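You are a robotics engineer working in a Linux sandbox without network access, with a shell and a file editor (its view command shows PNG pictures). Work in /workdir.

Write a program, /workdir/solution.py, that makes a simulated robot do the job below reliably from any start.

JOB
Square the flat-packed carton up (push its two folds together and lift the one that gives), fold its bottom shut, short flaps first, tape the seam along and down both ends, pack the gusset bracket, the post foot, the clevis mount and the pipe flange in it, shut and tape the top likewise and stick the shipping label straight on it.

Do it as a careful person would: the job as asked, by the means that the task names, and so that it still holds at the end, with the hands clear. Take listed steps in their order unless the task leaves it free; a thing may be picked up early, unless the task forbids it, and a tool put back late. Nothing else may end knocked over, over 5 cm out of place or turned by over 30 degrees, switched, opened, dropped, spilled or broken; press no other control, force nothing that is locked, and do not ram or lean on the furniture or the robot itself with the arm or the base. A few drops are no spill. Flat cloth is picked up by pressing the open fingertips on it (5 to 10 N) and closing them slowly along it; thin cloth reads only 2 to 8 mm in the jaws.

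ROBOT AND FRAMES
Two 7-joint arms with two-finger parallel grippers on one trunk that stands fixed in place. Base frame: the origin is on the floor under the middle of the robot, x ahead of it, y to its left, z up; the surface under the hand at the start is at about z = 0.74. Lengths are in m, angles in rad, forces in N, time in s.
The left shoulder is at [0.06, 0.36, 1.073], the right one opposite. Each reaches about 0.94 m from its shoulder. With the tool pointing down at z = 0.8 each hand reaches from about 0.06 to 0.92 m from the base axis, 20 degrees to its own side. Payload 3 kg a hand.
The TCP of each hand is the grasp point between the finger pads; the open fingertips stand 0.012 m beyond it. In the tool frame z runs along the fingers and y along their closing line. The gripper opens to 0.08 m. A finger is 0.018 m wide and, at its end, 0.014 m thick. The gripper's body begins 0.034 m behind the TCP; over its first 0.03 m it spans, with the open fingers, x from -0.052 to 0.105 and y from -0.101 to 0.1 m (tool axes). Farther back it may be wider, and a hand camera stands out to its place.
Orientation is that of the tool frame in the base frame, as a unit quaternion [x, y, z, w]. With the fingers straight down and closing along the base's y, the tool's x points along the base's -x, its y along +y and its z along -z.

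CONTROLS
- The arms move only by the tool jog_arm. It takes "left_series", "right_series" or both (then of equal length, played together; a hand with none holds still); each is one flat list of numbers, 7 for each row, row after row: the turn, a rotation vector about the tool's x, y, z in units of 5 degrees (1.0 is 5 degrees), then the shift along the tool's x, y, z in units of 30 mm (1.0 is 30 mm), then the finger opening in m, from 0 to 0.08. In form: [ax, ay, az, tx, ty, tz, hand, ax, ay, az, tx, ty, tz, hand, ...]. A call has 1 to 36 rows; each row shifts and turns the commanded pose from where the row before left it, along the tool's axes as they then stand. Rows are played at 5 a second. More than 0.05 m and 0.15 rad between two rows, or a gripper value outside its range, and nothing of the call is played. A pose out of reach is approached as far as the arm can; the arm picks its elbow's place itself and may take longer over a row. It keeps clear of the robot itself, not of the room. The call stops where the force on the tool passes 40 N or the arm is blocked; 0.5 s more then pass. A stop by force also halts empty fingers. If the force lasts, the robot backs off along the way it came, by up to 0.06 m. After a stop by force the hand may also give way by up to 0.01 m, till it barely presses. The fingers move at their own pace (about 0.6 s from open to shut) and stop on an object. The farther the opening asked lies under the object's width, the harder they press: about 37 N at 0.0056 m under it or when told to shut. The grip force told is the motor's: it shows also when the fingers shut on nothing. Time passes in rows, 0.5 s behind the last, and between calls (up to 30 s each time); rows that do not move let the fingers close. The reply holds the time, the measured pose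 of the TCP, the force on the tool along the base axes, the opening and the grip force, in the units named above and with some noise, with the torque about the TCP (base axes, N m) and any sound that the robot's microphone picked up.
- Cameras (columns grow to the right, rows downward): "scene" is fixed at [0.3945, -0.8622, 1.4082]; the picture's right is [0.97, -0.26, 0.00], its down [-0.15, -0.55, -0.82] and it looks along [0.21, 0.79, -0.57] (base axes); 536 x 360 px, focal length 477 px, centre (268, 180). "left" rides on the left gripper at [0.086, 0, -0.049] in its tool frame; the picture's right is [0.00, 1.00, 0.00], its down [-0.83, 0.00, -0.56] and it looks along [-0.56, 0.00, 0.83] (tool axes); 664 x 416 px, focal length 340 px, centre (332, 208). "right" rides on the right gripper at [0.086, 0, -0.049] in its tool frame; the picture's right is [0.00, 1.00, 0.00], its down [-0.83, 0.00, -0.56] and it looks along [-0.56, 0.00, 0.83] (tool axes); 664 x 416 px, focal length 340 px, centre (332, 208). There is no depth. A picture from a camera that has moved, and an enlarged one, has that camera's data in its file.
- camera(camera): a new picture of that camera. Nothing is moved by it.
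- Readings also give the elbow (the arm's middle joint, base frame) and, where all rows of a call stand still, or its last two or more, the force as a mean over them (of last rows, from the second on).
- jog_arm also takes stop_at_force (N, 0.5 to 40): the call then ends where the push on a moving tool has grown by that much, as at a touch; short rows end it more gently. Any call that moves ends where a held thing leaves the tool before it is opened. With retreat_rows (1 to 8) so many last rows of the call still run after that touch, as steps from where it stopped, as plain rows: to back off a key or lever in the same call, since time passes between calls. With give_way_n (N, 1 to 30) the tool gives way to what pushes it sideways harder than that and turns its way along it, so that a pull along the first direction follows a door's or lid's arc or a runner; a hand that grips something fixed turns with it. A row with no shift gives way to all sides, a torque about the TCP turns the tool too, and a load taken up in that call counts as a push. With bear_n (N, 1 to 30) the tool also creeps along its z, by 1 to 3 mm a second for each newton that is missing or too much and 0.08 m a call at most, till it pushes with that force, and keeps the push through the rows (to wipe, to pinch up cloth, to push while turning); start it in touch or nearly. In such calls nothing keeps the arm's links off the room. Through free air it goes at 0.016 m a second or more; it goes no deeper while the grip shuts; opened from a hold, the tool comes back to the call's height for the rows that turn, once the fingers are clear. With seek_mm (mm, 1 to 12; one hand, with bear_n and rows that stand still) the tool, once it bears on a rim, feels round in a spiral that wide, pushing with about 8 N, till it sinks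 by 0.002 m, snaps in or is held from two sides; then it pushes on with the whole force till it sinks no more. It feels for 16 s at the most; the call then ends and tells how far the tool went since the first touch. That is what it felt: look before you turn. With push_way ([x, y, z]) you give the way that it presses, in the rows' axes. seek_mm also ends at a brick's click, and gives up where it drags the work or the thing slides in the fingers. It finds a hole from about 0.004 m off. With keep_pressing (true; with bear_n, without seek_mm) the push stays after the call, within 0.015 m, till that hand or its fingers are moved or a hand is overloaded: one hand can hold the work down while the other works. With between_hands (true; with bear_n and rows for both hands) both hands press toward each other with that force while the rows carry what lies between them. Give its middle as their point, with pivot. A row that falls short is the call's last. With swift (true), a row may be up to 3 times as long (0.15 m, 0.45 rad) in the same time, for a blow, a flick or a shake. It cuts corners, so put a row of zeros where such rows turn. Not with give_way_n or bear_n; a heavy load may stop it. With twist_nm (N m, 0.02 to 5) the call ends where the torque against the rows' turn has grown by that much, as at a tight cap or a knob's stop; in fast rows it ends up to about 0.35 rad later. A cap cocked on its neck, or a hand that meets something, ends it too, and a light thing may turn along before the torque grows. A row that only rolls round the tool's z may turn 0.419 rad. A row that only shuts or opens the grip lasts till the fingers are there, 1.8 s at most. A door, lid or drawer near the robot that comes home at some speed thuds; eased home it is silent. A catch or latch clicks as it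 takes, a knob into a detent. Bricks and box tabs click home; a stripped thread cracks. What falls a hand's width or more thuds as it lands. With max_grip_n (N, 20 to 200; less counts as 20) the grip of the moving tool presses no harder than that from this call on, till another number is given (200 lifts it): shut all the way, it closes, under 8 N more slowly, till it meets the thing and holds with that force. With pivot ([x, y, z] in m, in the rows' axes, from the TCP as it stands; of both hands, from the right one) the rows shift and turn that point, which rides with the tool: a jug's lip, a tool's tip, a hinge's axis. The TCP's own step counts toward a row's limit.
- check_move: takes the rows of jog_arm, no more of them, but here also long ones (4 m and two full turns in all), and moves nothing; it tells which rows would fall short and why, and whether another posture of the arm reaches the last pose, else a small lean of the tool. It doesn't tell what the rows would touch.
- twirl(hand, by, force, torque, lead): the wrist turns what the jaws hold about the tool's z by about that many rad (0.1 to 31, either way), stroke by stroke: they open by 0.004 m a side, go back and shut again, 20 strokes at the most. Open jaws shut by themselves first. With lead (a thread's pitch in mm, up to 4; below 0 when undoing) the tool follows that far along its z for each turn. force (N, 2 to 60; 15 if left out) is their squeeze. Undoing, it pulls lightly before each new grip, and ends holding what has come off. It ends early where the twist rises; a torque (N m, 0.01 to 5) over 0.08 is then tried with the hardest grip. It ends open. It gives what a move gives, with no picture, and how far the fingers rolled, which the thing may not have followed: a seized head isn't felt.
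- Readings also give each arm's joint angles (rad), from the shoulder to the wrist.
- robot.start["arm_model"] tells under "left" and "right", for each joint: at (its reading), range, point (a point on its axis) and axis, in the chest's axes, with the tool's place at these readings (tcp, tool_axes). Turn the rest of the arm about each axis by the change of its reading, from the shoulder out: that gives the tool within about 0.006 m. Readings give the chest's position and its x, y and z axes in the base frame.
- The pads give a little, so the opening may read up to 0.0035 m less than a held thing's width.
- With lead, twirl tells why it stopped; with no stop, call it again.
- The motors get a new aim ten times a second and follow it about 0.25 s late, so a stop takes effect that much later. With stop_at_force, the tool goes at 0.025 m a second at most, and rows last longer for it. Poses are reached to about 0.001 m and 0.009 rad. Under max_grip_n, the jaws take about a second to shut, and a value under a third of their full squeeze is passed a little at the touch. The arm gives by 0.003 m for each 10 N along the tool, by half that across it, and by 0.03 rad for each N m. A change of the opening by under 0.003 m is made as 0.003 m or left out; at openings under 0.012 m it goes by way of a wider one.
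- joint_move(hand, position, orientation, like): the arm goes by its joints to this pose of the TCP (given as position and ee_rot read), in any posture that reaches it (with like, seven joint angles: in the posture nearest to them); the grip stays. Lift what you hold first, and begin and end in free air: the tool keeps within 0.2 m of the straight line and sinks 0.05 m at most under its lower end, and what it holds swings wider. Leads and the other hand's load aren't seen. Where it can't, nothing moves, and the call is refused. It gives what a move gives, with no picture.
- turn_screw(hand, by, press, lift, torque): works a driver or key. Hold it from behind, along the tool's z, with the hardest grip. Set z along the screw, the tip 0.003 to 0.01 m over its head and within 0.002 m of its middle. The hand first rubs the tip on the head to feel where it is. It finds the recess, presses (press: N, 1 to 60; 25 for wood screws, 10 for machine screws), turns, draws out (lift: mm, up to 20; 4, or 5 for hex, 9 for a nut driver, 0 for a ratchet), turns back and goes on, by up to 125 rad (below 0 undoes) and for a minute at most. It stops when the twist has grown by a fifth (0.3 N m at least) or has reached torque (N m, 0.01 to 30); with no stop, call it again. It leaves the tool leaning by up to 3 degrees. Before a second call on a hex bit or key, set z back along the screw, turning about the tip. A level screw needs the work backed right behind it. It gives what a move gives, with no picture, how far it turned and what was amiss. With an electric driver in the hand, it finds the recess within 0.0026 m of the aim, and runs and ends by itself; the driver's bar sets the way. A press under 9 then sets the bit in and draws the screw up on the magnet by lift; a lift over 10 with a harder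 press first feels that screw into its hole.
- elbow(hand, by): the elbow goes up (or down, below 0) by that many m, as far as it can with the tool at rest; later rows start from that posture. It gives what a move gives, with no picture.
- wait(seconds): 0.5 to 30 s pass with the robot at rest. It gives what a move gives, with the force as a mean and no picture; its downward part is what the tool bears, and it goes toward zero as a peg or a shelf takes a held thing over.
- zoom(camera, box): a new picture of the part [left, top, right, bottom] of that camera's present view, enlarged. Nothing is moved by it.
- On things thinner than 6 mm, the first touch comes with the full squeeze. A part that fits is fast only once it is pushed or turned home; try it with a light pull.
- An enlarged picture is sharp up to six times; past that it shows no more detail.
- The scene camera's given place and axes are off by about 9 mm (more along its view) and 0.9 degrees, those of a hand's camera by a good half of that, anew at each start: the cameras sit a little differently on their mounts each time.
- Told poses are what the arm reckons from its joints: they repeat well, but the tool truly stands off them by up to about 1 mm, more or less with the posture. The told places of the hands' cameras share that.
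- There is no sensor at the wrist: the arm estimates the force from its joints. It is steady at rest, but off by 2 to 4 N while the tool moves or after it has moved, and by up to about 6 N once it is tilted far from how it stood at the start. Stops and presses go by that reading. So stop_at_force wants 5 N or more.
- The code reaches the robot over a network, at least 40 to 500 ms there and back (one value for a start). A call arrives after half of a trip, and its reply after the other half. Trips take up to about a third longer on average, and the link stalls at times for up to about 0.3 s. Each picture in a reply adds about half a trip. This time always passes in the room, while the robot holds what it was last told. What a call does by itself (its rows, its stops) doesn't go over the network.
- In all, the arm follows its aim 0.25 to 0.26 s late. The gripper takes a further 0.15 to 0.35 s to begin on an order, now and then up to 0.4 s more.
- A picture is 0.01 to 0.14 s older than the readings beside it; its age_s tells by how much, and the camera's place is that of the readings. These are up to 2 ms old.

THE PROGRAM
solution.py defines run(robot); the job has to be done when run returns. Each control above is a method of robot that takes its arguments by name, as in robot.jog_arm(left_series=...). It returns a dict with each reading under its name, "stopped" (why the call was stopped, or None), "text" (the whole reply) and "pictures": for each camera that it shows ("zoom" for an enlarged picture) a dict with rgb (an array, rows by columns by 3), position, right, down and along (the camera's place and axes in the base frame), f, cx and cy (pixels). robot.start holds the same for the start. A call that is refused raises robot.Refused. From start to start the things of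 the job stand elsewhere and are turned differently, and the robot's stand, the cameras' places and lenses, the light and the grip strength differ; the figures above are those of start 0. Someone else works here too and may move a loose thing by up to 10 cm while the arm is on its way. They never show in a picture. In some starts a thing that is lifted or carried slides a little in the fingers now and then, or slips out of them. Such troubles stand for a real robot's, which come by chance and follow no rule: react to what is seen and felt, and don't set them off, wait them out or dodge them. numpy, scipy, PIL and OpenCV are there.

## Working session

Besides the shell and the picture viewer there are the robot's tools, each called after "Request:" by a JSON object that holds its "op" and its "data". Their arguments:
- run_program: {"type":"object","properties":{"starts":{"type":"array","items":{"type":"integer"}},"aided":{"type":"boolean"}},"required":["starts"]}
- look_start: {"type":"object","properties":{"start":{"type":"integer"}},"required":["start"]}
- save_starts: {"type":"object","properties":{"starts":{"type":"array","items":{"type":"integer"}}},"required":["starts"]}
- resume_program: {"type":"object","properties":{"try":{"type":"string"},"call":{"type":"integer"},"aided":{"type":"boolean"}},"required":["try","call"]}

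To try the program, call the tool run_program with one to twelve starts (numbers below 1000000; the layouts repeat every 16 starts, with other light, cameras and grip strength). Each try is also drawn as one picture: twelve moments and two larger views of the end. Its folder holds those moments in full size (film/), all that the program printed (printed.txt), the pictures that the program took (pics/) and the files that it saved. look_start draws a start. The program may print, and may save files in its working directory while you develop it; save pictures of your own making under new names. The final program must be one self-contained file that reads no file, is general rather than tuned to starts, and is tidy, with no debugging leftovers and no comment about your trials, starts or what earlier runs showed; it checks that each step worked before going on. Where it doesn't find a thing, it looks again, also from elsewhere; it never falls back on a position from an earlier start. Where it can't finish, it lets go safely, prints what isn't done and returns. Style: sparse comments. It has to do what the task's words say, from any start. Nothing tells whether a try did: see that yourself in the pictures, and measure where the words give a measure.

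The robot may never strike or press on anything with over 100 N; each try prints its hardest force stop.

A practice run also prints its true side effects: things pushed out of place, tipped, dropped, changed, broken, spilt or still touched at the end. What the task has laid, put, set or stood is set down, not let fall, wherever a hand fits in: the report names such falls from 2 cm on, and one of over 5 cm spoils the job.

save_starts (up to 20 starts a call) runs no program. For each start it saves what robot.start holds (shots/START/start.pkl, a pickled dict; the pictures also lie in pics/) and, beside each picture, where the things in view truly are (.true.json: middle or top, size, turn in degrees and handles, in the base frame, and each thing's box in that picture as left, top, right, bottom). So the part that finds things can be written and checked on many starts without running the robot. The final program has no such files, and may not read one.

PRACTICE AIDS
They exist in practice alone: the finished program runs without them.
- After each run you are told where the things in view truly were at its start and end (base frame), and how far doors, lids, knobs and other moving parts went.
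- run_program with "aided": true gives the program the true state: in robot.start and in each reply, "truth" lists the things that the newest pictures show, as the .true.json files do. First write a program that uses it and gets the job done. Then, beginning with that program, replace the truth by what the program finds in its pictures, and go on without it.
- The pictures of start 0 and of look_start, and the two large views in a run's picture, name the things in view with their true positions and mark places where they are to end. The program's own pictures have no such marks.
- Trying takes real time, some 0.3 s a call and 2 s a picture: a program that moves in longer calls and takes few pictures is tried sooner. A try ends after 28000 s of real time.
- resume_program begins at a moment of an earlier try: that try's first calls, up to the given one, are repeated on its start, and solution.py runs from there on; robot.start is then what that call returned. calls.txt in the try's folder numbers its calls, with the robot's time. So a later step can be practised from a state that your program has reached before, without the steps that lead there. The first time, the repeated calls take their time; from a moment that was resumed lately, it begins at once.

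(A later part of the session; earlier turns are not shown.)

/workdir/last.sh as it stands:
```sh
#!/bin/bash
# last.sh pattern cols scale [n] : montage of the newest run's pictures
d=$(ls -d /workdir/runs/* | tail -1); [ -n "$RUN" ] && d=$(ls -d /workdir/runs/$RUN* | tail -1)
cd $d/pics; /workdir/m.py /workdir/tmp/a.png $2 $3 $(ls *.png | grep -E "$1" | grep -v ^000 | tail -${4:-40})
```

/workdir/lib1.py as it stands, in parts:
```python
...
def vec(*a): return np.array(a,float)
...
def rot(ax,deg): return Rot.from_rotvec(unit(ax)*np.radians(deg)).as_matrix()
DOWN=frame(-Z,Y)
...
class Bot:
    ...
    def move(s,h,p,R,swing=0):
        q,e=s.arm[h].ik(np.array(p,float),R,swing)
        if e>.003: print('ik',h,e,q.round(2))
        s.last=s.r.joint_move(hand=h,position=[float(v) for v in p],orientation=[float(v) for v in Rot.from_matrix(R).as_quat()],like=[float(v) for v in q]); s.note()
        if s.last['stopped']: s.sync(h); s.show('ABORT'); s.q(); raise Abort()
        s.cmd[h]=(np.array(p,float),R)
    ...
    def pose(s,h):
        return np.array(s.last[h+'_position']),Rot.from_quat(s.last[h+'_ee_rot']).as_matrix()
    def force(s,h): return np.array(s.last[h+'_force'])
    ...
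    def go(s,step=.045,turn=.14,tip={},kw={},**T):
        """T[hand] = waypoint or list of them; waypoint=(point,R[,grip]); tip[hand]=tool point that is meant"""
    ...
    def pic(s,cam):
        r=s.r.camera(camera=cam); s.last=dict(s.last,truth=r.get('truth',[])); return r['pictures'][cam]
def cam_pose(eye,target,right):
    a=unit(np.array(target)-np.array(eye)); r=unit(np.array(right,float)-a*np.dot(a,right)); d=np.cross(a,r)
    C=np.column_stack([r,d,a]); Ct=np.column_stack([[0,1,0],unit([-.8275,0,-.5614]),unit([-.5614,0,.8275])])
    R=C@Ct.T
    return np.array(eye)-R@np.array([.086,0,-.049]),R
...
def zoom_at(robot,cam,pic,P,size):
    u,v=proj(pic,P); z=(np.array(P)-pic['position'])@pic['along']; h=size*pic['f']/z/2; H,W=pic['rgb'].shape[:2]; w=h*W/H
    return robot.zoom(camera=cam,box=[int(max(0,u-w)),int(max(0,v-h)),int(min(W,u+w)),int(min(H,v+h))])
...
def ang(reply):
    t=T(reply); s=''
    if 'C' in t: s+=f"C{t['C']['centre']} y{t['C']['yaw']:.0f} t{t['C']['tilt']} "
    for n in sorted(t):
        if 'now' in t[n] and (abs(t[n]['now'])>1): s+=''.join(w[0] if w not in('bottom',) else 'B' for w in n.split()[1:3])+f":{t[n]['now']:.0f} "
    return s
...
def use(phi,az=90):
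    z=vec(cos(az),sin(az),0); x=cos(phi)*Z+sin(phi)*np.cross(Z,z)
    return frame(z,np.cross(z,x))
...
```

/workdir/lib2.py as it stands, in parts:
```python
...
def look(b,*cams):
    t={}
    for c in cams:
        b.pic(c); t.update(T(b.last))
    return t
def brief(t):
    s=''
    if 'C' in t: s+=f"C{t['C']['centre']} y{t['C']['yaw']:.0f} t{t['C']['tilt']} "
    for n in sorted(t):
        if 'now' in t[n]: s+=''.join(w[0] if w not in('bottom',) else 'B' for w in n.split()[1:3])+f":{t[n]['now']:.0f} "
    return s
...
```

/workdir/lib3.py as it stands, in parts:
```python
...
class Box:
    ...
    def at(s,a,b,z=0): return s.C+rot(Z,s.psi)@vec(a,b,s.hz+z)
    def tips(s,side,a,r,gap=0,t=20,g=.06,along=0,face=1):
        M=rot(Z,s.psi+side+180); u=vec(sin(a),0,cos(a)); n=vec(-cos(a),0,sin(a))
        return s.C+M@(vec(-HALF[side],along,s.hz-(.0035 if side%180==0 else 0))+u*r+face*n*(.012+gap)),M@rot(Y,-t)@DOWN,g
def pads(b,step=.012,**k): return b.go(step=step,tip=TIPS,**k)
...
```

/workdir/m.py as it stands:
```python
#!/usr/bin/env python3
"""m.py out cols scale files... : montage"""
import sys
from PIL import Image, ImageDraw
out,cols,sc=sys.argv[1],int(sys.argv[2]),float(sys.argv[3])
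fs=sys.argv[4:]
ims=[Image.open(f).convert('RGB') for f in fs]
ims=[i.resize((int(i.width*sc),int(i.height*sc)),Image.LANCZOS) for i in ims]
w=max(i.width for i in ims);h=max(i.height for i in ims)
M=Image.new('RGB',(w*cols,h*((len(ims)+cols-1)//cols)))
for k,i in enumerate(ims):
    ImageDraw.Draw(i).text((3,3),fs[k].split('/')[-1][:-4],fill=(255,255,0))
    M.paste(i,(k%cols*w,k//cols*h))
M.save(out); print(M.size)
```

View /workdir/tmp/a.png

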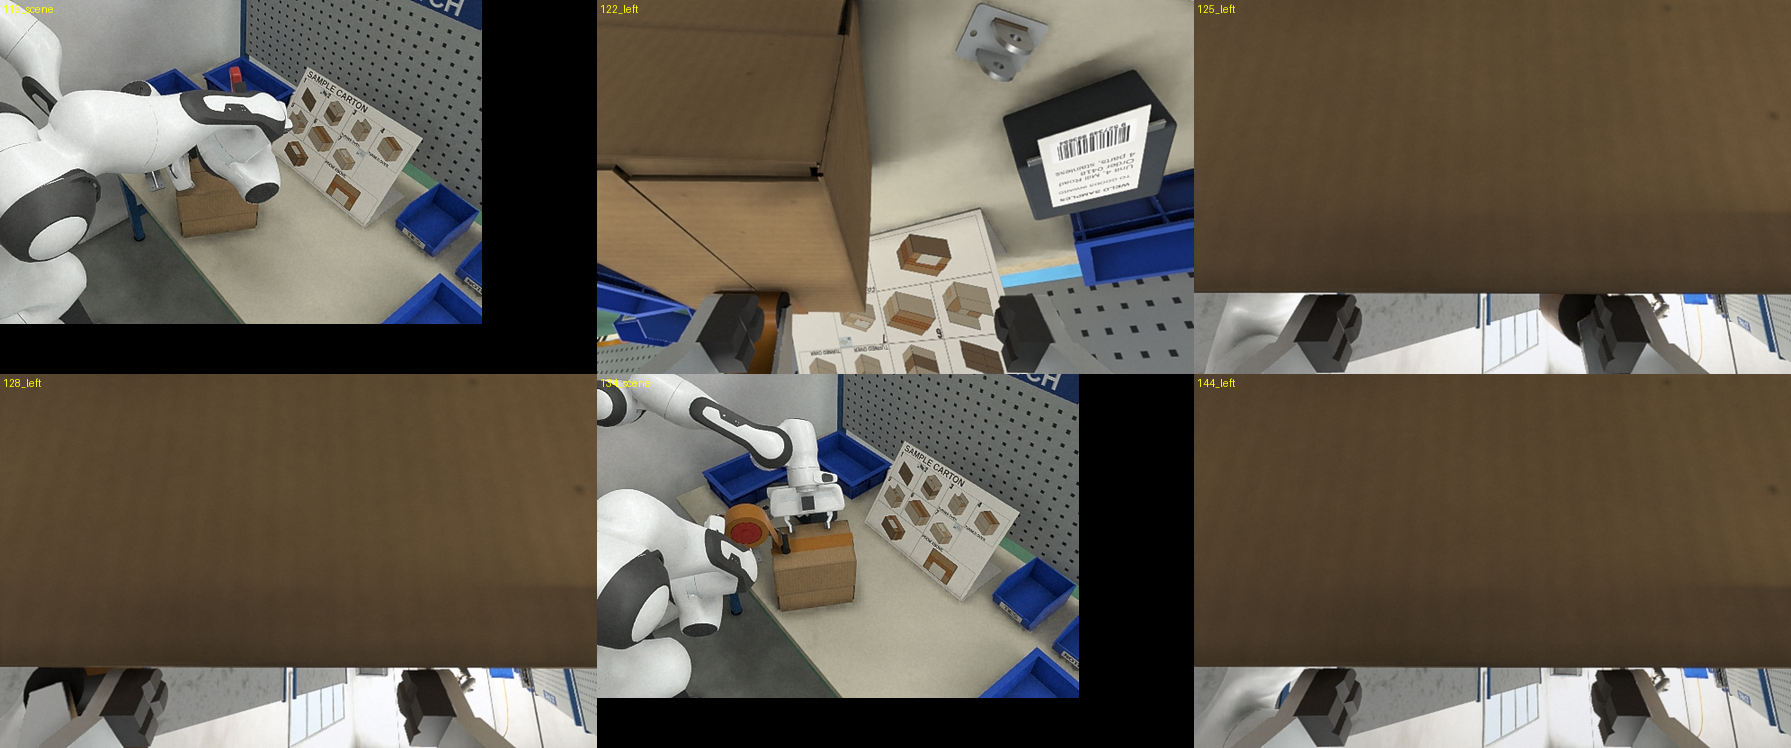

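View /workdir/runs/030_start10/film.png

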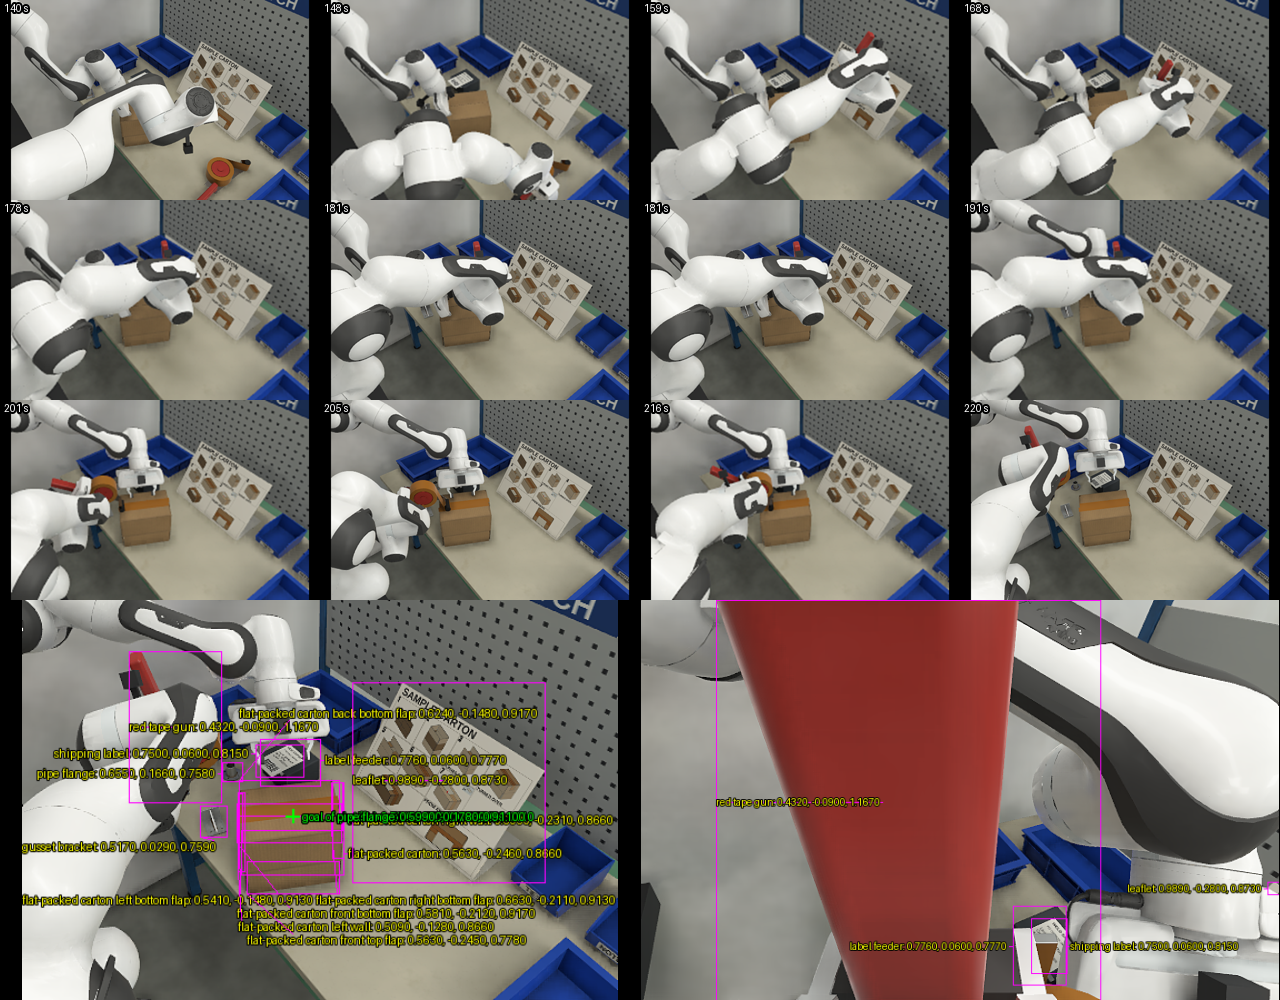

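```bash
cd /workdir; tail -26 runs/030_start10/calls.txt | tr '\n' ';'
```

```text
89 180.6 s jog_arm;90 180.8 s camera;91 181.1 s camera;92 182.1 s jog_arm;93 184.4 s jog_arm;94 184.7 s camera;95 188.5 s jog_arm;96 190.5 s jog_arm;97 190.7 s camera;98 196.5 s jog_arm;99 196.7 s camera;100 198.3 s jog_arm;101 199.9 s jog_arm;102 201.4 s jog_arm;103 204.5 s jog_arm;104 204.7 s camera;105 206.4 s jog_arm;106 207.8 s jog_arm;107 209.1 s jog_arm;108 210.4 s jog_arm;109 211.5 s jog_arm;110 213.3 s jog_arm;111 215.6 s jog_arm;112 217.8 s jog_arm;113 218.0 s camera;114 220.0 s jog_arm;
```

```bash
cd /workdir; cat > tmp/e12.py <<'E'
def main(robot):
    b=Bot(robot); x=Box((.6,-.1814,0),-29,.917); az=x.psi+90; tip={'right':vec(-.205,-.038,0)}; b.grip['right']=0
    def mv(e,z,phi,step=.006,**k):
        b.go(right=(x.at(e,0,z),use(phi,az)),tip=tip,step=step,turn=.07,**k)
        p,R=b.pose('right'); M=rot(Z,x.psi).T; print(e,z,phi,'at',((M@(p+R@tip['right']-x.at(0,0)))*1000).round(1),'F',(M@b.force('right')).round(1),'M',(M@b.last['right_moment']).round(2)[1],b.last['right_opening'])
    L=lambda gap:x.tips(90,90,.024,t=40,gap=gap,g=.08)
    mv(-.112,.011,25,.003); mv(-.124,.009,40,.003); mv(-.128,0,55,.003); mv(-.126,-.012,60,.003); mv(-.119,-.014,62,.002); mv(-.113,-.016,64,.002); mv(-.113,-.055,64,.004); b.pic('scene')
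    for e,z,phi in ((-.122,-.057,60),(-.126,-.067,50),(-.129,-.077,40),(-.132,-.082,30),(-.136,-.082,20),(-.142,-.082,10),(-.15,-.082,10),(-.16,-.082,10),(-.18,-.07,10)):
        mv(e,z,phi,.003)
        if 'snap' in b.last['text']: break
    b.go(right=(b.cmd['right'][0]+x.at(-.05,0,.02)-x.at(0,0),None),step=.01); mv(-.2,.08,10,.02)
    b.go(right=(x.at(0,-.3,.06),use(0,az)),tip=tip)
    pads(b,.02,left=[L(.14)])
    for eye,to in ((x.at(-.27,.08,.1),x.at(-.1,0,-.02)),(x.at(.0,.1,.27),x.at(0,0,0))):
        p,R=cam_pose(eye,to,rot(Z,x.psi+90)@X); b.move('left',p,R); b.pic('left')
    b.move('left',(.5,.2,1.1),DOWN)
    G=rot(Z,5); g=vec(.664,-.573,.769)+G@[-.06,-.017,0]
    b.go(right=(g+.3*Z,G@DOWN),turn=.1); b.go(right=(g+.03*Z,None),step=.03); b.go(right=(g-.005*Z,None),step=.005,kw=dict(stop_at_force=6)); b.go(right=[(None,None,.05)]*3); b.go(right=(g+.3*Z,None,.08))
    p,R=cam_pose(x.at(.22,-.1,.1),x.at(.1,0,-.02),rot(Z,x.psi-150)@X); b.move('right',p,R,20); b.pic('right')
    print(brief(look(b,'scene')))
E
cat lib1.py lib2.py lib3.py tmp/e12.py > solution.py
```

```text
(no output)
```

Request:
{"op": "resume_program", "data": {"try": "030_start10", "call": 99, "aided": true}}

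```text
start 10: the program ran to its end; ended at 219 s after 14 calls; force stops 1, the hardest at 48 N; side effects: ship carton back bottom is still touched; ship gun is still touched; picture: runs/031_start10/film.png
truly, at the start (base frame, m): flat-packed carton middle [0.64, -0.175, 0.742], turned -90.0 degrees; gusset bracket middle [0.517, 0.029, 0.759], turned -105.0 degrees; flat-packed carton inside top [0.595, -0.175, 0.818], turned -90.0 degrees; post foot middle [0.511, 0.21, 0.759], turned -106.0 degrees; clevis mount middle [0.642, 0.018, 0.759], turned -134.0 degrees; pipe flange middle [0.655, 0.166, 0.758], turned 30.0 degrees; shipping label middle [0.75, 0.06, 0.815], turned -90.0 degrees; flat-packed carton back wall middle [0.64, -0.325, 0.751], turned to 178.0 degrees (shut 90.0, open 0.0); flat-packed carton back bottom flap middle [0.551, -0.325, 0.751], turned to 0.0 degrees (shut 90.0, open 0.0); flat-packed carton back top flap middle [0.729, -0.325, 0.751], turned to 0.0 degrees (shut 90.0, open 0.0); flat-packed carton front bottom flap middle [0.551, -0.175, 0.742], turned to 0.0 degrees (shut 90.0, open 0.0); flat-packed carton left wall middle [0.64, -0.145, 0.748], turned to 2.0 degrees (shut 90.0, open 0.0); flat-packed carton left bottom flap middle [0.555, -0.145, 0.748], turned to 0.0 degrees (shut 90.0, open 0.0); small crate middle [0.71, 0.33, 0.777], turned 1.0 degrees; flat-packed carton front top flap middle [0.729, -0.175, 0.742], turned to 0.0 degrees (shut 90.0, open 0.0); red tape gun middle [0.664, -0.573, 0.769], turned 5.0 degrees
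truly, at the end (base frame, m): flat-packed carton middle [0.576, -0.25, 0.866], turned -27.0 degrees; flat-packed carton inside top [0.611, -0.181, 0.911], turned -27.0 degrees; post foot middle [0.511, 0.21, 0.759], turned -106.0 degrees; pipe flange middle [0.655, 0.166, 0.758], turned 30.0 degrees; shipping label middle [0.75, 0.06, 0.815], turned -90.0 degrees; flat-packed carton back bottom flap middle [0.631, -0.148, 0.917], turned to 90.3 degrees (shut 90.0, open 0.0); flat-packed carton back wall middle [0.648, -0.114, 0.866], turned to 91.0 degrees (shut 90.0, open 0.0); red tape gun middle [0.477, -0.11, 0.997], turned -31.0 degrees; flat-packed carton right bottom flap middle [0.673, -0.213, 0.913], turned to 90.0 degrees (shut 90.0, open 0.0); flat-packed carton front bottom flap middle [0.593, -0.216, 0.917], turned to 90.3 degrees (shut 90.0, open 0.0); flat-packed carton right wall middle [0.707, -0.23, 0.866], turned to 89.0 degrees (shut 90.0, open 0.0); flat-packed carton left top flap middle [0.516, -0.132, 0.782], turned to -1.2 degrees (shut 90.0, open 0.0); flat-packed carton front top flap middle [0.575, -0.25, 0.778], turned to -0.9 degrees (shut 90.0, open 0.0); label feeder middle [0.776, 0.06, 0.777], turned -90.0 degrees; leaflet middle [0.989, -0.28, 0.873], turned -90.0 degrees
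truly, parts that move: flat-packed carton back wall turns from 90 (shut) to 0 (open) degrees: 178 at the start, 91 to 178 on the way, 91 at the end; flat-packed carton back bottom flap turns from 90 (shut) to 0 (open) degrees: 0 at the start, 0 to 90.3 on the way, 90.3 at the end; flat-packed carton back top flap turns from 90 (shut) to 0 (open) degrees: 0 at the start, 0 to 0 on the way, 0 at the end; flat-packed carton front bottom flap turns from 90 (shut) to 0 (open) degrees: 0 at the start, 0 to 90.3 on the way, 90.3 at the end; flat-packed carton left wall turns from 90 (shut) to 0 (open) degrees: 2 at the start, 2 to 89 on the way, 89 at the end; flat-packed carton left bottom flap turns from 90 (shut) to 0 (open) degrees: 0 at the start, 0 to 90 on the way, 90 at the end; flat-packed carton front top flap turns from 90 (shut) to 0 (open) degrees: 0 at the start, -1.3 to 1.2 on the way, -0.9 at the end; flat-packed carton right bottom flap turns from 90 (shut) to 0 (open) degrees: 90 at the start, 90 to 90 on the way, 90 at the end
-0.112 0.011 25 at [-115.5   -0.7    7. ] F [ 1.7 -8.1 -2.1] M 0.28 0.0219
-0.124 0.009 40 at [-127.    -0.6    5.3] F [ 1.4 -8.1 -3.2] M 0.35 0.0219
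-0.128 0 55 at [-128.4    1.2   -1.8] F [ 0.4 -8.3 -2.7] M 0.34 0.0219
-0.126 -0.012 60 at [-127.2   -1.5  -15.8] F [ 2.2 -7.5 -0.5] M 0.39 0.0219
-0.119 -0.014 62 at [-120.    -1.7  -16.7] F [ 1.6 -5.8 -3.3] M 0.51 0.0219
   > heard: rip
-0.113 -0.016 64 at [-117.9   -0.6  -20.9] F [-4.5 -6.5 -2.8] M 1.11 0.0219
   > heard: rip, rip
-0.113 -0.055 64 at [-117.5   -0.7  -59.5] F [-5.8 -6.2 -1.5] M 1.05 0.022
-0.122 -0.057 60 at [-122.1   -1.2  -58.3] F [ 1.5 -7.4 -3.4] M 0.46 0.022
-0.126 -0.067 50 at [-126.3   -0.2  -69. ] F [-0.5 -7.  -1.4] M 0.34 0.022
-0.129 -0.077 40 at [-130.    -0.4  -78.7] F [ 1.1 -6.8 -2.4] M 0.35 0.022
-0.132 -0.082 30 at [-1.413e+02 -1.000e-01 -8.150e+01] F [-15.   -6.9  11.7] M 0.91 0.022
-0.136 -0.082 20 at [-148.6    5.7  -74.2] F [-25.   -7.9  29.7] M 1.06 0.0227
   > stopped in row 2 (right hand): the force on the tool passed its limit at 48 N (the readings are from after the stop); the commanded pose is now the measured one
ABORT t219 l:[ 634 -132  935] e[7 0 1] F[1 1 5] r:[ 449  -93 1050] e[0 0 0] F[-5 -7 -1] C[0.576, -0.249, 0.866] y-27 t90 bB:90 bw:91 fB:90 ft:-1 lB:90 lw:89 rB:90 rw:89 
   q [ 0.14  0.89  0.63  1.35  0.27  0.97 -1.66] [-1.68  0.56  2.02  2.76  2.26  0.8  -0.2 ] [0.34 0.27 1.22] [ 0.12 -0.5   1.36]
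```

```bash
cd /workdir; cat $(ls -d runs/* | tail -1)/printed.txt | cut -c1-220 | head -12; ./last.sh 'left|scene|right' 3 0.9
```

```text
-0.112 0.011 25 at [-115.5   -0.7    7. ] F [ 1.7 -8.1 -2.1] M 0.28 0.0219
-0.124 0.009 40 at [-127.    -0.6    5.3] F [ 1.4 -8.1 -3.2] M 0.35 0.0219
-0.128 0 55 at [-128.4    1.2   -1.8] F [ 0.4 -8.3 -2.7] M 0.34 0.0219
-0.126 -0.012 60 at [-127.2   -1.5  -15.8] F [ 2.2 -7.5 -0.5] M 0.39 0.0219
-0.119 -0.014 62 at [-120.    -1.7  -16.7] F [ 1.6 -5.8 -3.3] M 0.51 0.0219
   > heard: rip
-0.113 -0.016 64 at [-117.9   -0.6  -20.9] F [-4.5 -6.5 -2.8] M 1.11 0.0219
   > heard: rip, rip
-0.113 -0.055 64 at [-117.5   -0.7  -59.5] F [-5.8 -6.2 -1.5] M 1.05 0.022
-0.122 -0.057 60 at [-122.1   -1.2  -58.3] F [ 1.5 -7.4 -3.4] M 0.46 0.022
-0.126 -0.067 50 at [-126.3   -0.2  -69. ] F [-0.5 -7.  -1.4] M 0.34 0.022
-0.129 -0.077 40 at [-130.    -0.4  -78.7] F [ 1.1 -6.8 -2.4] M 0.35 0.022
(1791, 374)
```

View /workdir/tmp/a.png

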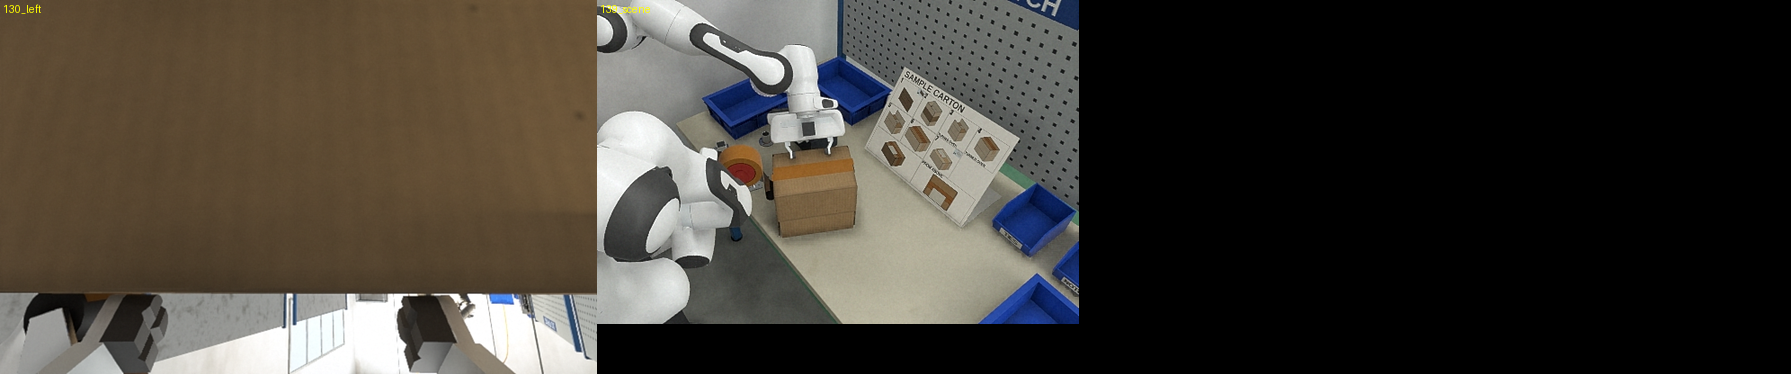

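```bash
cd /workdir; python3 - <<'E'
s=open('tmp/e12.py').read()
a=s.index("    mv(-.112,.011"); z=s.index("        mv(e,z,phi,.003)")
s=s[:a]+"    for e,z,phi in ((-.122,-.06,60),(-.128,-.066,54),(-.134,-.072,48),(-.14,-.076,44),(-.146,-.08,40),(-.152,-.08,34),(-.16,-.08,28),(-.17,-.08,20),(-.18,-.08,10),(-.19,-.08,0),(-.21,-.07,0),(-.23,-.05,0)):\n"+s[z:]
s=s.replace("b.go(right=(b.cmd['right'][0]+x.at(-.05,0,.02)-x.at(0,0),None),step=.01)","b.pic('scene'); b.go(right=(b.cmd['right'][0]+x.at(-.03,0,.02)-x.at(0,0),None),step=.01)")
open('tmp/e13.py','w').write(s)
E
cat lib1.py lib2.py lib3.py tmp/e13.py > solution.py; sed -n '105,109p' runs/031_start10/calls.txt
```

```text
105 207.3 s jog_arm
106 210.0 s jog_arm
107 210.3 s camera
108 211.9 s jog_arm
109 213.5 s jog_arm
```

Request:
{"op": "resume_program", "data": {"try": "031_start10", "call": 107, "aided": true}}

```text
start 10: the program ran to its end; ended at 224 s after 10 calls; force stops 1, the hardest at 44 N; side effects: ship carton back bottom is still touched; ship gun is still touched; picture: runs/032_start10/film.png
truly, at the start (base frame, m): flat-packed carton middle [0.64, -0.175, 0.742], turned -90.0 degrees; gusset bracket middle [0.517, 0.029, 0.759], turned -105.0 degrees; flat-packed carton inside top [0.595, -0.175, 0.818], turned -90.0 degrees; post foot middle [0.511, 0.21, 0.759], turned -106.0 degrees; clevis mount middle [0.642, 0.018, 0.759], turned -134.0 degrees; pipe flange middle [0.655, 0.166, 0.758], turned 30.0 degrees; shipping label middle [0.75, 0.06, 0.815], turned -90.0 degrees; flat-packed carton back wall middle [0.64, -0.325, 0.751], turned to 178.0 degrees (shut 90.0, open 0.0); flat-packed carton back bottom flap middle [0.551, -0.325, 0.751], turned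 to 0.0 degrees (shut 90.0, open 0.0); flat-packed carton back top flap middle [0.729, -0.325, 0.751], turned to 0.0 degrees (shut 90.0, open 0.0); flat-packed carton front bottom flap middle [0.551, -0.175, 0.742], turned to 0.0 degrees (shut 90.0, open 0.0); flat-packed carton left wall middle [0.64, -0.145, 0.748], turned to 2.0 degrees (shut 90.0, open 0.0); flat-packed carton left bottom flap middle [0.555, -0.145, 0.748], turned to 0.0 degrees (shut 90.0, open 0.0); small crate middle [0.71, 0.33, 0.777], turned 1.0 degrees; flat-packed carton front top flap middle [0.729, -0.175, 0.742], turned to 0.0 degrees (shut 90.0, open 0.0); red tape gun middle [0.664, -0.573, 0.769], turned 5.0 degrees
truly, at the end (base frame, m): flat-packed carton middle [0.567, -0.246, 0.866], turned -28.0 degrees; flat-packed carton inside top [0.603, -0.179, 0.911], turned -28.0 degrees; post foot middle [0.511, 0.21, 0.759], turned -106.0 degrees; pipe flange middle [0.655, 0.166, 0.758], turned 30.0 degrees; shipping label middle [0.75, 0.06, 0.815], turned -90.0 degrees; flat-packed carton back bottom flap middle [0.627, -0.148, 0.917], turned to 90.3 degrees (shut 90.0, open 0.0); flat-packed carton back wall middle [0.645, -0.114, 0.866], turned to 92.6 degrees (shut 90.0, open 0.0); red tape gun middle [0.479, -0.111, 0.999], turned -56.0 degrees; flat-packed carton right bottom flap middle [0.668, -0.211, 0.913], turned to 90.0 degrees (shut 90.0, open 0.0); flat-packed carton front bottom flap middle [0.585, -0.213, 0.917], turned to 90.3 degrees (shut 90.0, open 0.0); flat-packed carton right wall middle [0.7, -0.231, 0.866], turned to 87.4 degrees (shut 90.0, open 0.0); flat-packed carton front top flap middle [0.567, -0.247, 0.778], turned to -0.7 degrees (shut 90.0,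 open 0.0); label feeder middle [0.776, 0.06, 0.777], turned -90.0 degrees; leaflet middle [0.989, -0.28, 0.873], turned -90.0 degrees
truly, parts that move: flat-packed carton back wall turns from 90 (shut) to 0 (open) degrees: 178 at the start, 92.6 to 178 on the way, 92.6 at the end; flat-packed carton back bottom flap turns from 90 (shut) to 0 (open) degrees: 0 at the start, 0 to 90.3 on the way, 90.3 at the end; flat-packed carton back top flap turns from 90 (shut) to 0 (open) degrees: 0 at the start, 0 to 0 on the way, 0 at the end; flat-packed carton front bottom flap turns from 90 (shut) to 0 (open) degrees: 0 at the start, 0 to 90.3 on the way, 90.3 at the end; flat-packed carton left wall turns from 90 (shut) to 0 (open) degrees: 2 at the start, 2 to 87.4 on the way, 87.4 at the end; flat-packed carton left bottom flap turns from 90 (shut) to 0 (open) degrees: 0 at the start, 0 to 90 on the way, 90 at the end; flat-packed carton front top flap turns from 90 (shut) to 0 (open) degrees: 0 at the start, -0.7 to 0.6 on the way, -0.7 at the end; flat-packed carton right bottom flap turns from 90 (shut) to 0 (open) degrees: 90 at the start, 90 to 90 on the way, 90 at the end
-0.122 -0.06 60 at [-117.9    0.5  -56.5] F [ 2.8 -5.7 -3. ] M 0.48 0.022
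-0.128 -0.066 54 at [-123.     1.   -62.5] F [ 1.6 -7.5 -3.1] M 0.47 0.022
-0.134 -0.072 48 at [-129.8    0.6  -69.6] F [ 2.6 -7.5 -5.2] M 0.39 0.022
-0.14 -0.076 44 at [-136.1    0.2  -73.8] F [ 3.1 -6.8 -5.5] M 0.45 0.022
-0.146 -0.08 40 at [-142.     1.3  -77.6] F [ 0.8 -7.2 -2.8] M 0.46 0.022
-0.152 -0.08 34 at [-1.47e+02 -1.00e-01 -7.78e+01] F [ 1.  -6.3 -4.1] M 0.35 0.0219
-0.16 -0.08 28 at [-154.7    0.5  -77.7] F [ 1.3 -6.1 -2. ] M 0.37 0.0219
-0.17 -0.08 20 at [-166.6    0.   -78.3] F [ 1.7 -7.3 -3.1] M 0.34 0.0219
-0.18 -0.08 10 at [-179.5    1.3  -75.3] F [-5.9 -6.3  7.4] M 0.42 0.0219
   > stopped in row 4 (right hand): the force on the tool passed its limit at 44 N (the readings are from after the stop); the commanded pose is now the measured one
ABORT t224 l:[ 631 -132  935] e[2 1 0] F[ 2 -1  3] r:[ 462 -100 1058] e[0 0 0] F[-5 -7  1] C[0.567, -0.246, 0.866] y-28 t90 bB:90 bw:93 fB:90 lB:90 lw:87 rB:90 rw:87 
   q [ 0.14  0.89  0.63  1.35  0.27  0.97 -1.66] [-1.61  0.64  1.95  2.72  2.24  0.71  0.04] [0.34 0.27 1.22] [ 0.13 -0.53  1.34]
```

```bash
cd /workdir; ./last.sh 'left|scene|right' 3 0.9
```

```text
(1446, 324)
```

View /workdir/tmp/a.png

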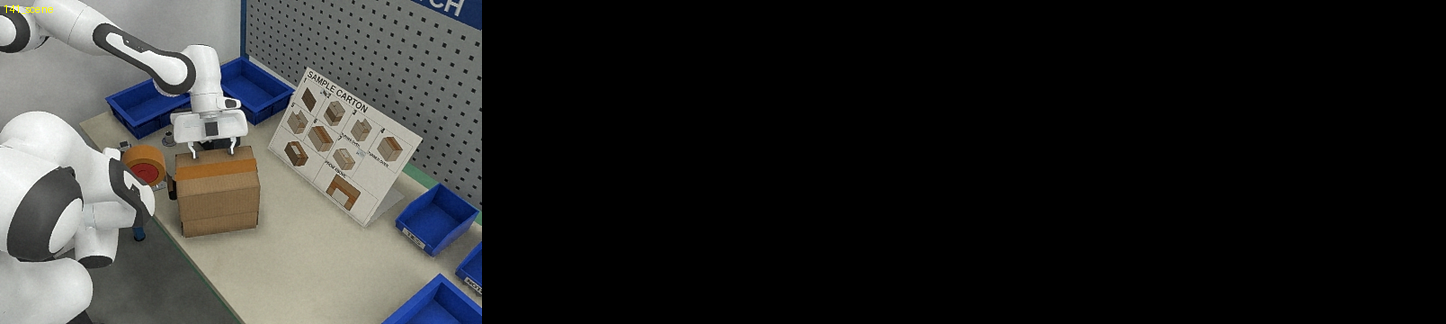

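```bash
cd /workdir; cat > tmp/e14.py <<'E'
def main(robot):
    b=Bot(robot); x=Box((.6,-.1814,0),-29,.917); az=x.psi+90; tip={'right':vec(-.205,-.038,0)}; b.grip['right']=0
    def mv(e,z,phi,step=.006,**k):
        b.go(right=(x.at(e,0,z),use(phi,az)),tip=tip,step=step,turn=.07,**k)
        p,R=b.pose('right'); M=rot(Z,x.psi).T; print(e,z,phi,'at',((M@(p+R@tip['right']-x.at(0,0)))*1000).round(0),'F',(M@b.force('right')).round(1),'M',(M@b.last['right_moment']).round(2)[1],b.last['right_opening'],ang(b.last)[:30])
    L=lambda gap:x.tips(90,90,.024,t=40,gap=gap,g=.08)
    pads(b,.02,left=[L(.1)])
    p,R=cam_pose(x.at(-.17,.2,.02),x.at(-.13,0,-.04),rot(Z,x.psi)@X); b.move('left',p,R)
    def see(): zoom_at(robot,'left',b.pic('left'),x.at(-.14,0,-.03),.16)
    see()
    for e,z,phi in ((-.128,-.066,56),(-.146,-.08,44),(-.17,-.08,30),(-.2,-.06,30),(-.23,-.04,30),(-.23,0,10),(-.23,.05,0)):
        mv(e,z,phi,.004); see()
E
cat lib1.py lib2.py lib3.py tmp/e14.py > solution.py
```

```text
(no output)
```

Request:
{"op": "resume_program", "data": {"try": "031_start10", "call": 107, "aided": true}}

```text
start 10: the program ran to its end; ended at 237 s after 25 calls; force stops 0; side effects: ship gun is still touched; picture: runs/033_start10/film.png
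truly, at the start (base frame, m): flat-packed carton middle [0.64, -0.175, 0.742], turned -90.0 degrees; gusset bracket middle [0.517, 0.029, 0.759], turned -105.0 degrees; flat-packed carton inside top [0.595, -0.175, 0.818], turned -90.0 degrees; post foot middle [0.511, 0.21, 0.759], turned -106.0 degrees; clevis mount middle [0.642, 0.018, 0.759], turned -134.0 degrees; pipe flange middle [0.655, 0.166, 0.758], turned 30.0 degrees; shipping label middle [0.75, 0.06, 0.815], turned -90.0 degrees; flat-packed carton back wall middle [0.64, -0.325, 0.751], turned to 178.0 degrees (shut 90.0, open 0.0); flat-packed carton back bottom flap middle [0.551, -0.325, 0.751], turned to 0.0 degrees (shut 90.0, open 0.0); flat-packed carton back top flap middle [0.729, -0.325, 0.751], turned to 0.0 degrees (shut 90.0, open 0.0); flat-packed carton front bottom flap middle [0.551, -0.175, 0.742], turned to 0.0 degrees (shut 90.0, open 0.0); flat-packed carton left wall middle [0.64, -0.145, 0.748], turned to 2.0 degrees (shut 90.0, open 0.0); flat-packed carton left bottom flap middle [0.555, -0.145, 0.748], turned to 0.0 degrees (shut 90.0, open 0.0); small crate middle [0.71, 0.33, 0.777], turned 1.0 degrees; flat-packed carton front top flap middle [0.729, -0.175, 0.742], turned to 0.0 degrees (shut 90.0, open 0.0); red tape gun middle [0.664, -0.573, 0.769], turned 5.0 degrees
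truly, at the end (base frame, m): flat-packed carton middle [0.569, -0.25, 0.866], turned -27.0 degrees; flat-packed carton inside top [0.604, -0.182, 0.911], turned -27.0 degrees; shipping label middle [0.75, 0.06, 0.815], turned -90.0 degrees; red tape gun middle [0.447, -0.097, 1.112], turned -31.0 degrees; flat-packed carton left bottom flap middle [0.545, -0.153, 0.913], turned to 90.0 degrees (shut 90.0, open 0.0); flat-packed carton left wall middle [0.512, -0.134, 0.866], turned to 87.4 degrees (shut 90.0, open 0.0); flat-packed carton back bottom flap middle [0.627, -0.15, 0.917], turned to 90.3 degrees (shut 90.0, open 0.0); flat-packed carton back wall middle [0.645, -0.116, 0.866], turned to 92.6 degrees (shut 90.0, open 0.0); flat-packed carton left top flap middle [0.511, -0.134, 0.782], turned to -1.2 degrees (shut 90.0, open 0.0); flat-packed carton front bottom flap middle [0.587, -0.216, 0.917], turned to 90.3 degrees (shut 90.0, open 0.0); flat-packed carton back top flap middle [0.644, -0.117, 0.778], turned to 1.4 degrees (shut 90.0, open 0.0); flat-packed carton right bottom flap middle [0.669, -0.213, 0.913], turned to 90.0 degrees (shut 90.0, open 0.0); flat-packed carton front top flap middle [0.569, -0.25, 0.778], turned to 0.0 degrees (shut 90.0, open 0.0); flat-packed carton right wall middle [0.702, -0.232, 0.866], turned to 87.4 degrees (shut 90.0, open 0.0); label feeder middle [0.776, 0.06, 0.777], turned -90.0 degrees; small crate middle [0.71, 0.33, 0.777], turned 1.0 degrees
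truly, parts that move: flat-packed carton back wall turns from 90 (shut) to 0 (open) degrees: 178 at the start, 92.6 to 178 on the way, 92.6 at the end; flat-packed carton back bottom flap turns from 90 (shut) to 0 (open) degrees: 0 at the start, 0 to 90.3 on the way, 90.3 at the end; flat-packed carton back top flap turns from 90 (shut) to 0 (open) degrees: 0 at the start, 0 to 1.4 on the way, 1.4 at the end; flat-packed carton front bottom flap turns from 90 (shut) to 0 (open) degrees: 0 at the start, 0 to 90.3 on the way, 90.3 at the end; flat-packed carton left wall turns from 90 (shut) to 0 (open) degrees: 2 at the start, 2 to 87.4 on the way, 87.4 at the end; flat-packed carton left bottom flap turns from 90 (shut) to 0 (open) degrees: 0 at the start, 0 to 90 on the way, 90 at the end; flat-packed carton front top flap turns from 90 (shut) to 0 (open) degrees: 0 at the start, 0 to 0.1 on the way, 0 at the end; flat-packed carton right bottom flap turns from 90 (shut) to 0 (open) degrees: 90 at the start, 90 to 90 on the way, 90 at the end
-0.128 -0.066 56 at [-124.    1.  -64.] F [ 2.2 -7.7 -4.3] M 0.52 0.022 C[0.569, -0.25, 0.866] y-27 t9
-0.146 -0.08 44 at [-142.    0.  -78.] F [ 0.6 -7.2 -4.3] M 0.36 0.022 C[0.569, -0.25, 0.866] y-27 t9
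-0.17 -0.08 30 at [-167.   -0.  -78.] F [ 1.3 -5.3 -3.5] M 0.32 0.0219 C[0.569, -0.25, 0.866] y-27 t9
-0.2 -0.06 30 at [-197.   -0.  -60.] F [ 2.3 -7.6 -3.3] M 0.35 0.0219 C[0.569, -0.25, 0.866] y-27 t9
   > heard: snap
-0.23 -0.04 30 at [-226.    0.  -40.] F [ 1.7 -6.1 -2.9] M 0.35 0.0219 C[0.569, -0.25, 0.866] y-27 t9
-0.23 0 10 at [-227.   -0.   -1.] F [ 1.5 -7.3 -2. ] M 0.22 0.0219 C[0.569, -0.25, 0.866] y-27 t9
-0.23 0.05 0 at [-227.    0.   49.] F [ 0.9 -6.4 -3.3] M 0.17 0.0219 C[0.569, -0.25, 0.866] y-27 t9
```

```bash
cd /workdir; ./last.sh 'zoom' 3 0.85
```

```text
(1692, 1059)
```

View /workdir/tmp/a.png

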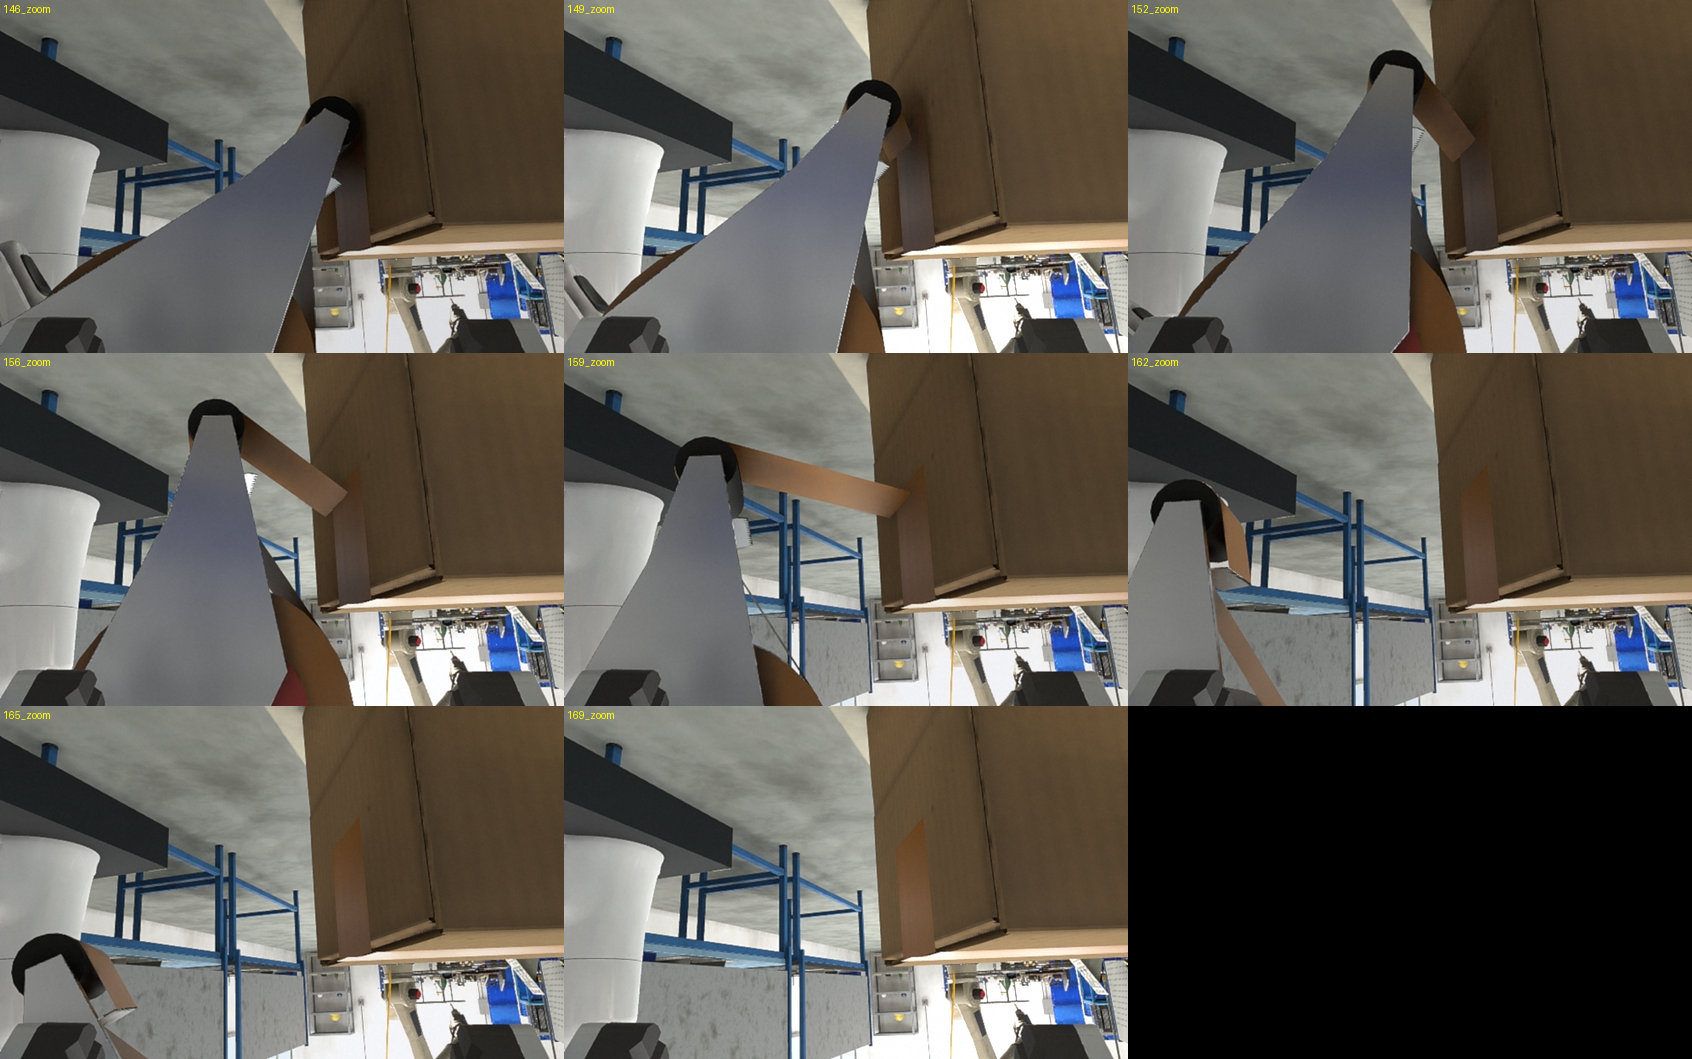

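```bash
cd /workdir
python3 - <<'E'
s=open('/workdir/tmp/e14.py').read()
a=s.index("    pads(b,.02,left"); 
s=s[:a]+'''    for e,z,phi in ((-.115,-.055,56),(-.116,-.055,48),(-.118,-.055,40),(-.121,-.055,32),(-.124,-.055,24),(-.128,-.055,16),(-.135,-.06,30),(-.124,-.085,52),(-.127,-.09,46),(-.128,-.1,48)):
        mv(e,z,phi,.003)
        if 'snap' in b.last['text']: break
    pads(b,.02,left=[L(.1)])
    p,R=cam_pose(x.at(-.17,.2,.02),x.at(-.13,0,-.04),rot(Z,x.psi)@X); b.move('left',p,R)
    def see(): zoom_at(robot,'left',b.pic('left'),x.at(-.14,0,-.03),.16)
    see()
    for e,z,phi in ((-.146,-.08,50),(-.17,-.08,40)):
        mv(e,z,phi,.004); see()
'''
open('/workdir/tmp/e15.py','w').write(s)
E
cat lib1.py lib2.py lib3.py tmp/e15.py > solution.py
```

```text
(no output)
```

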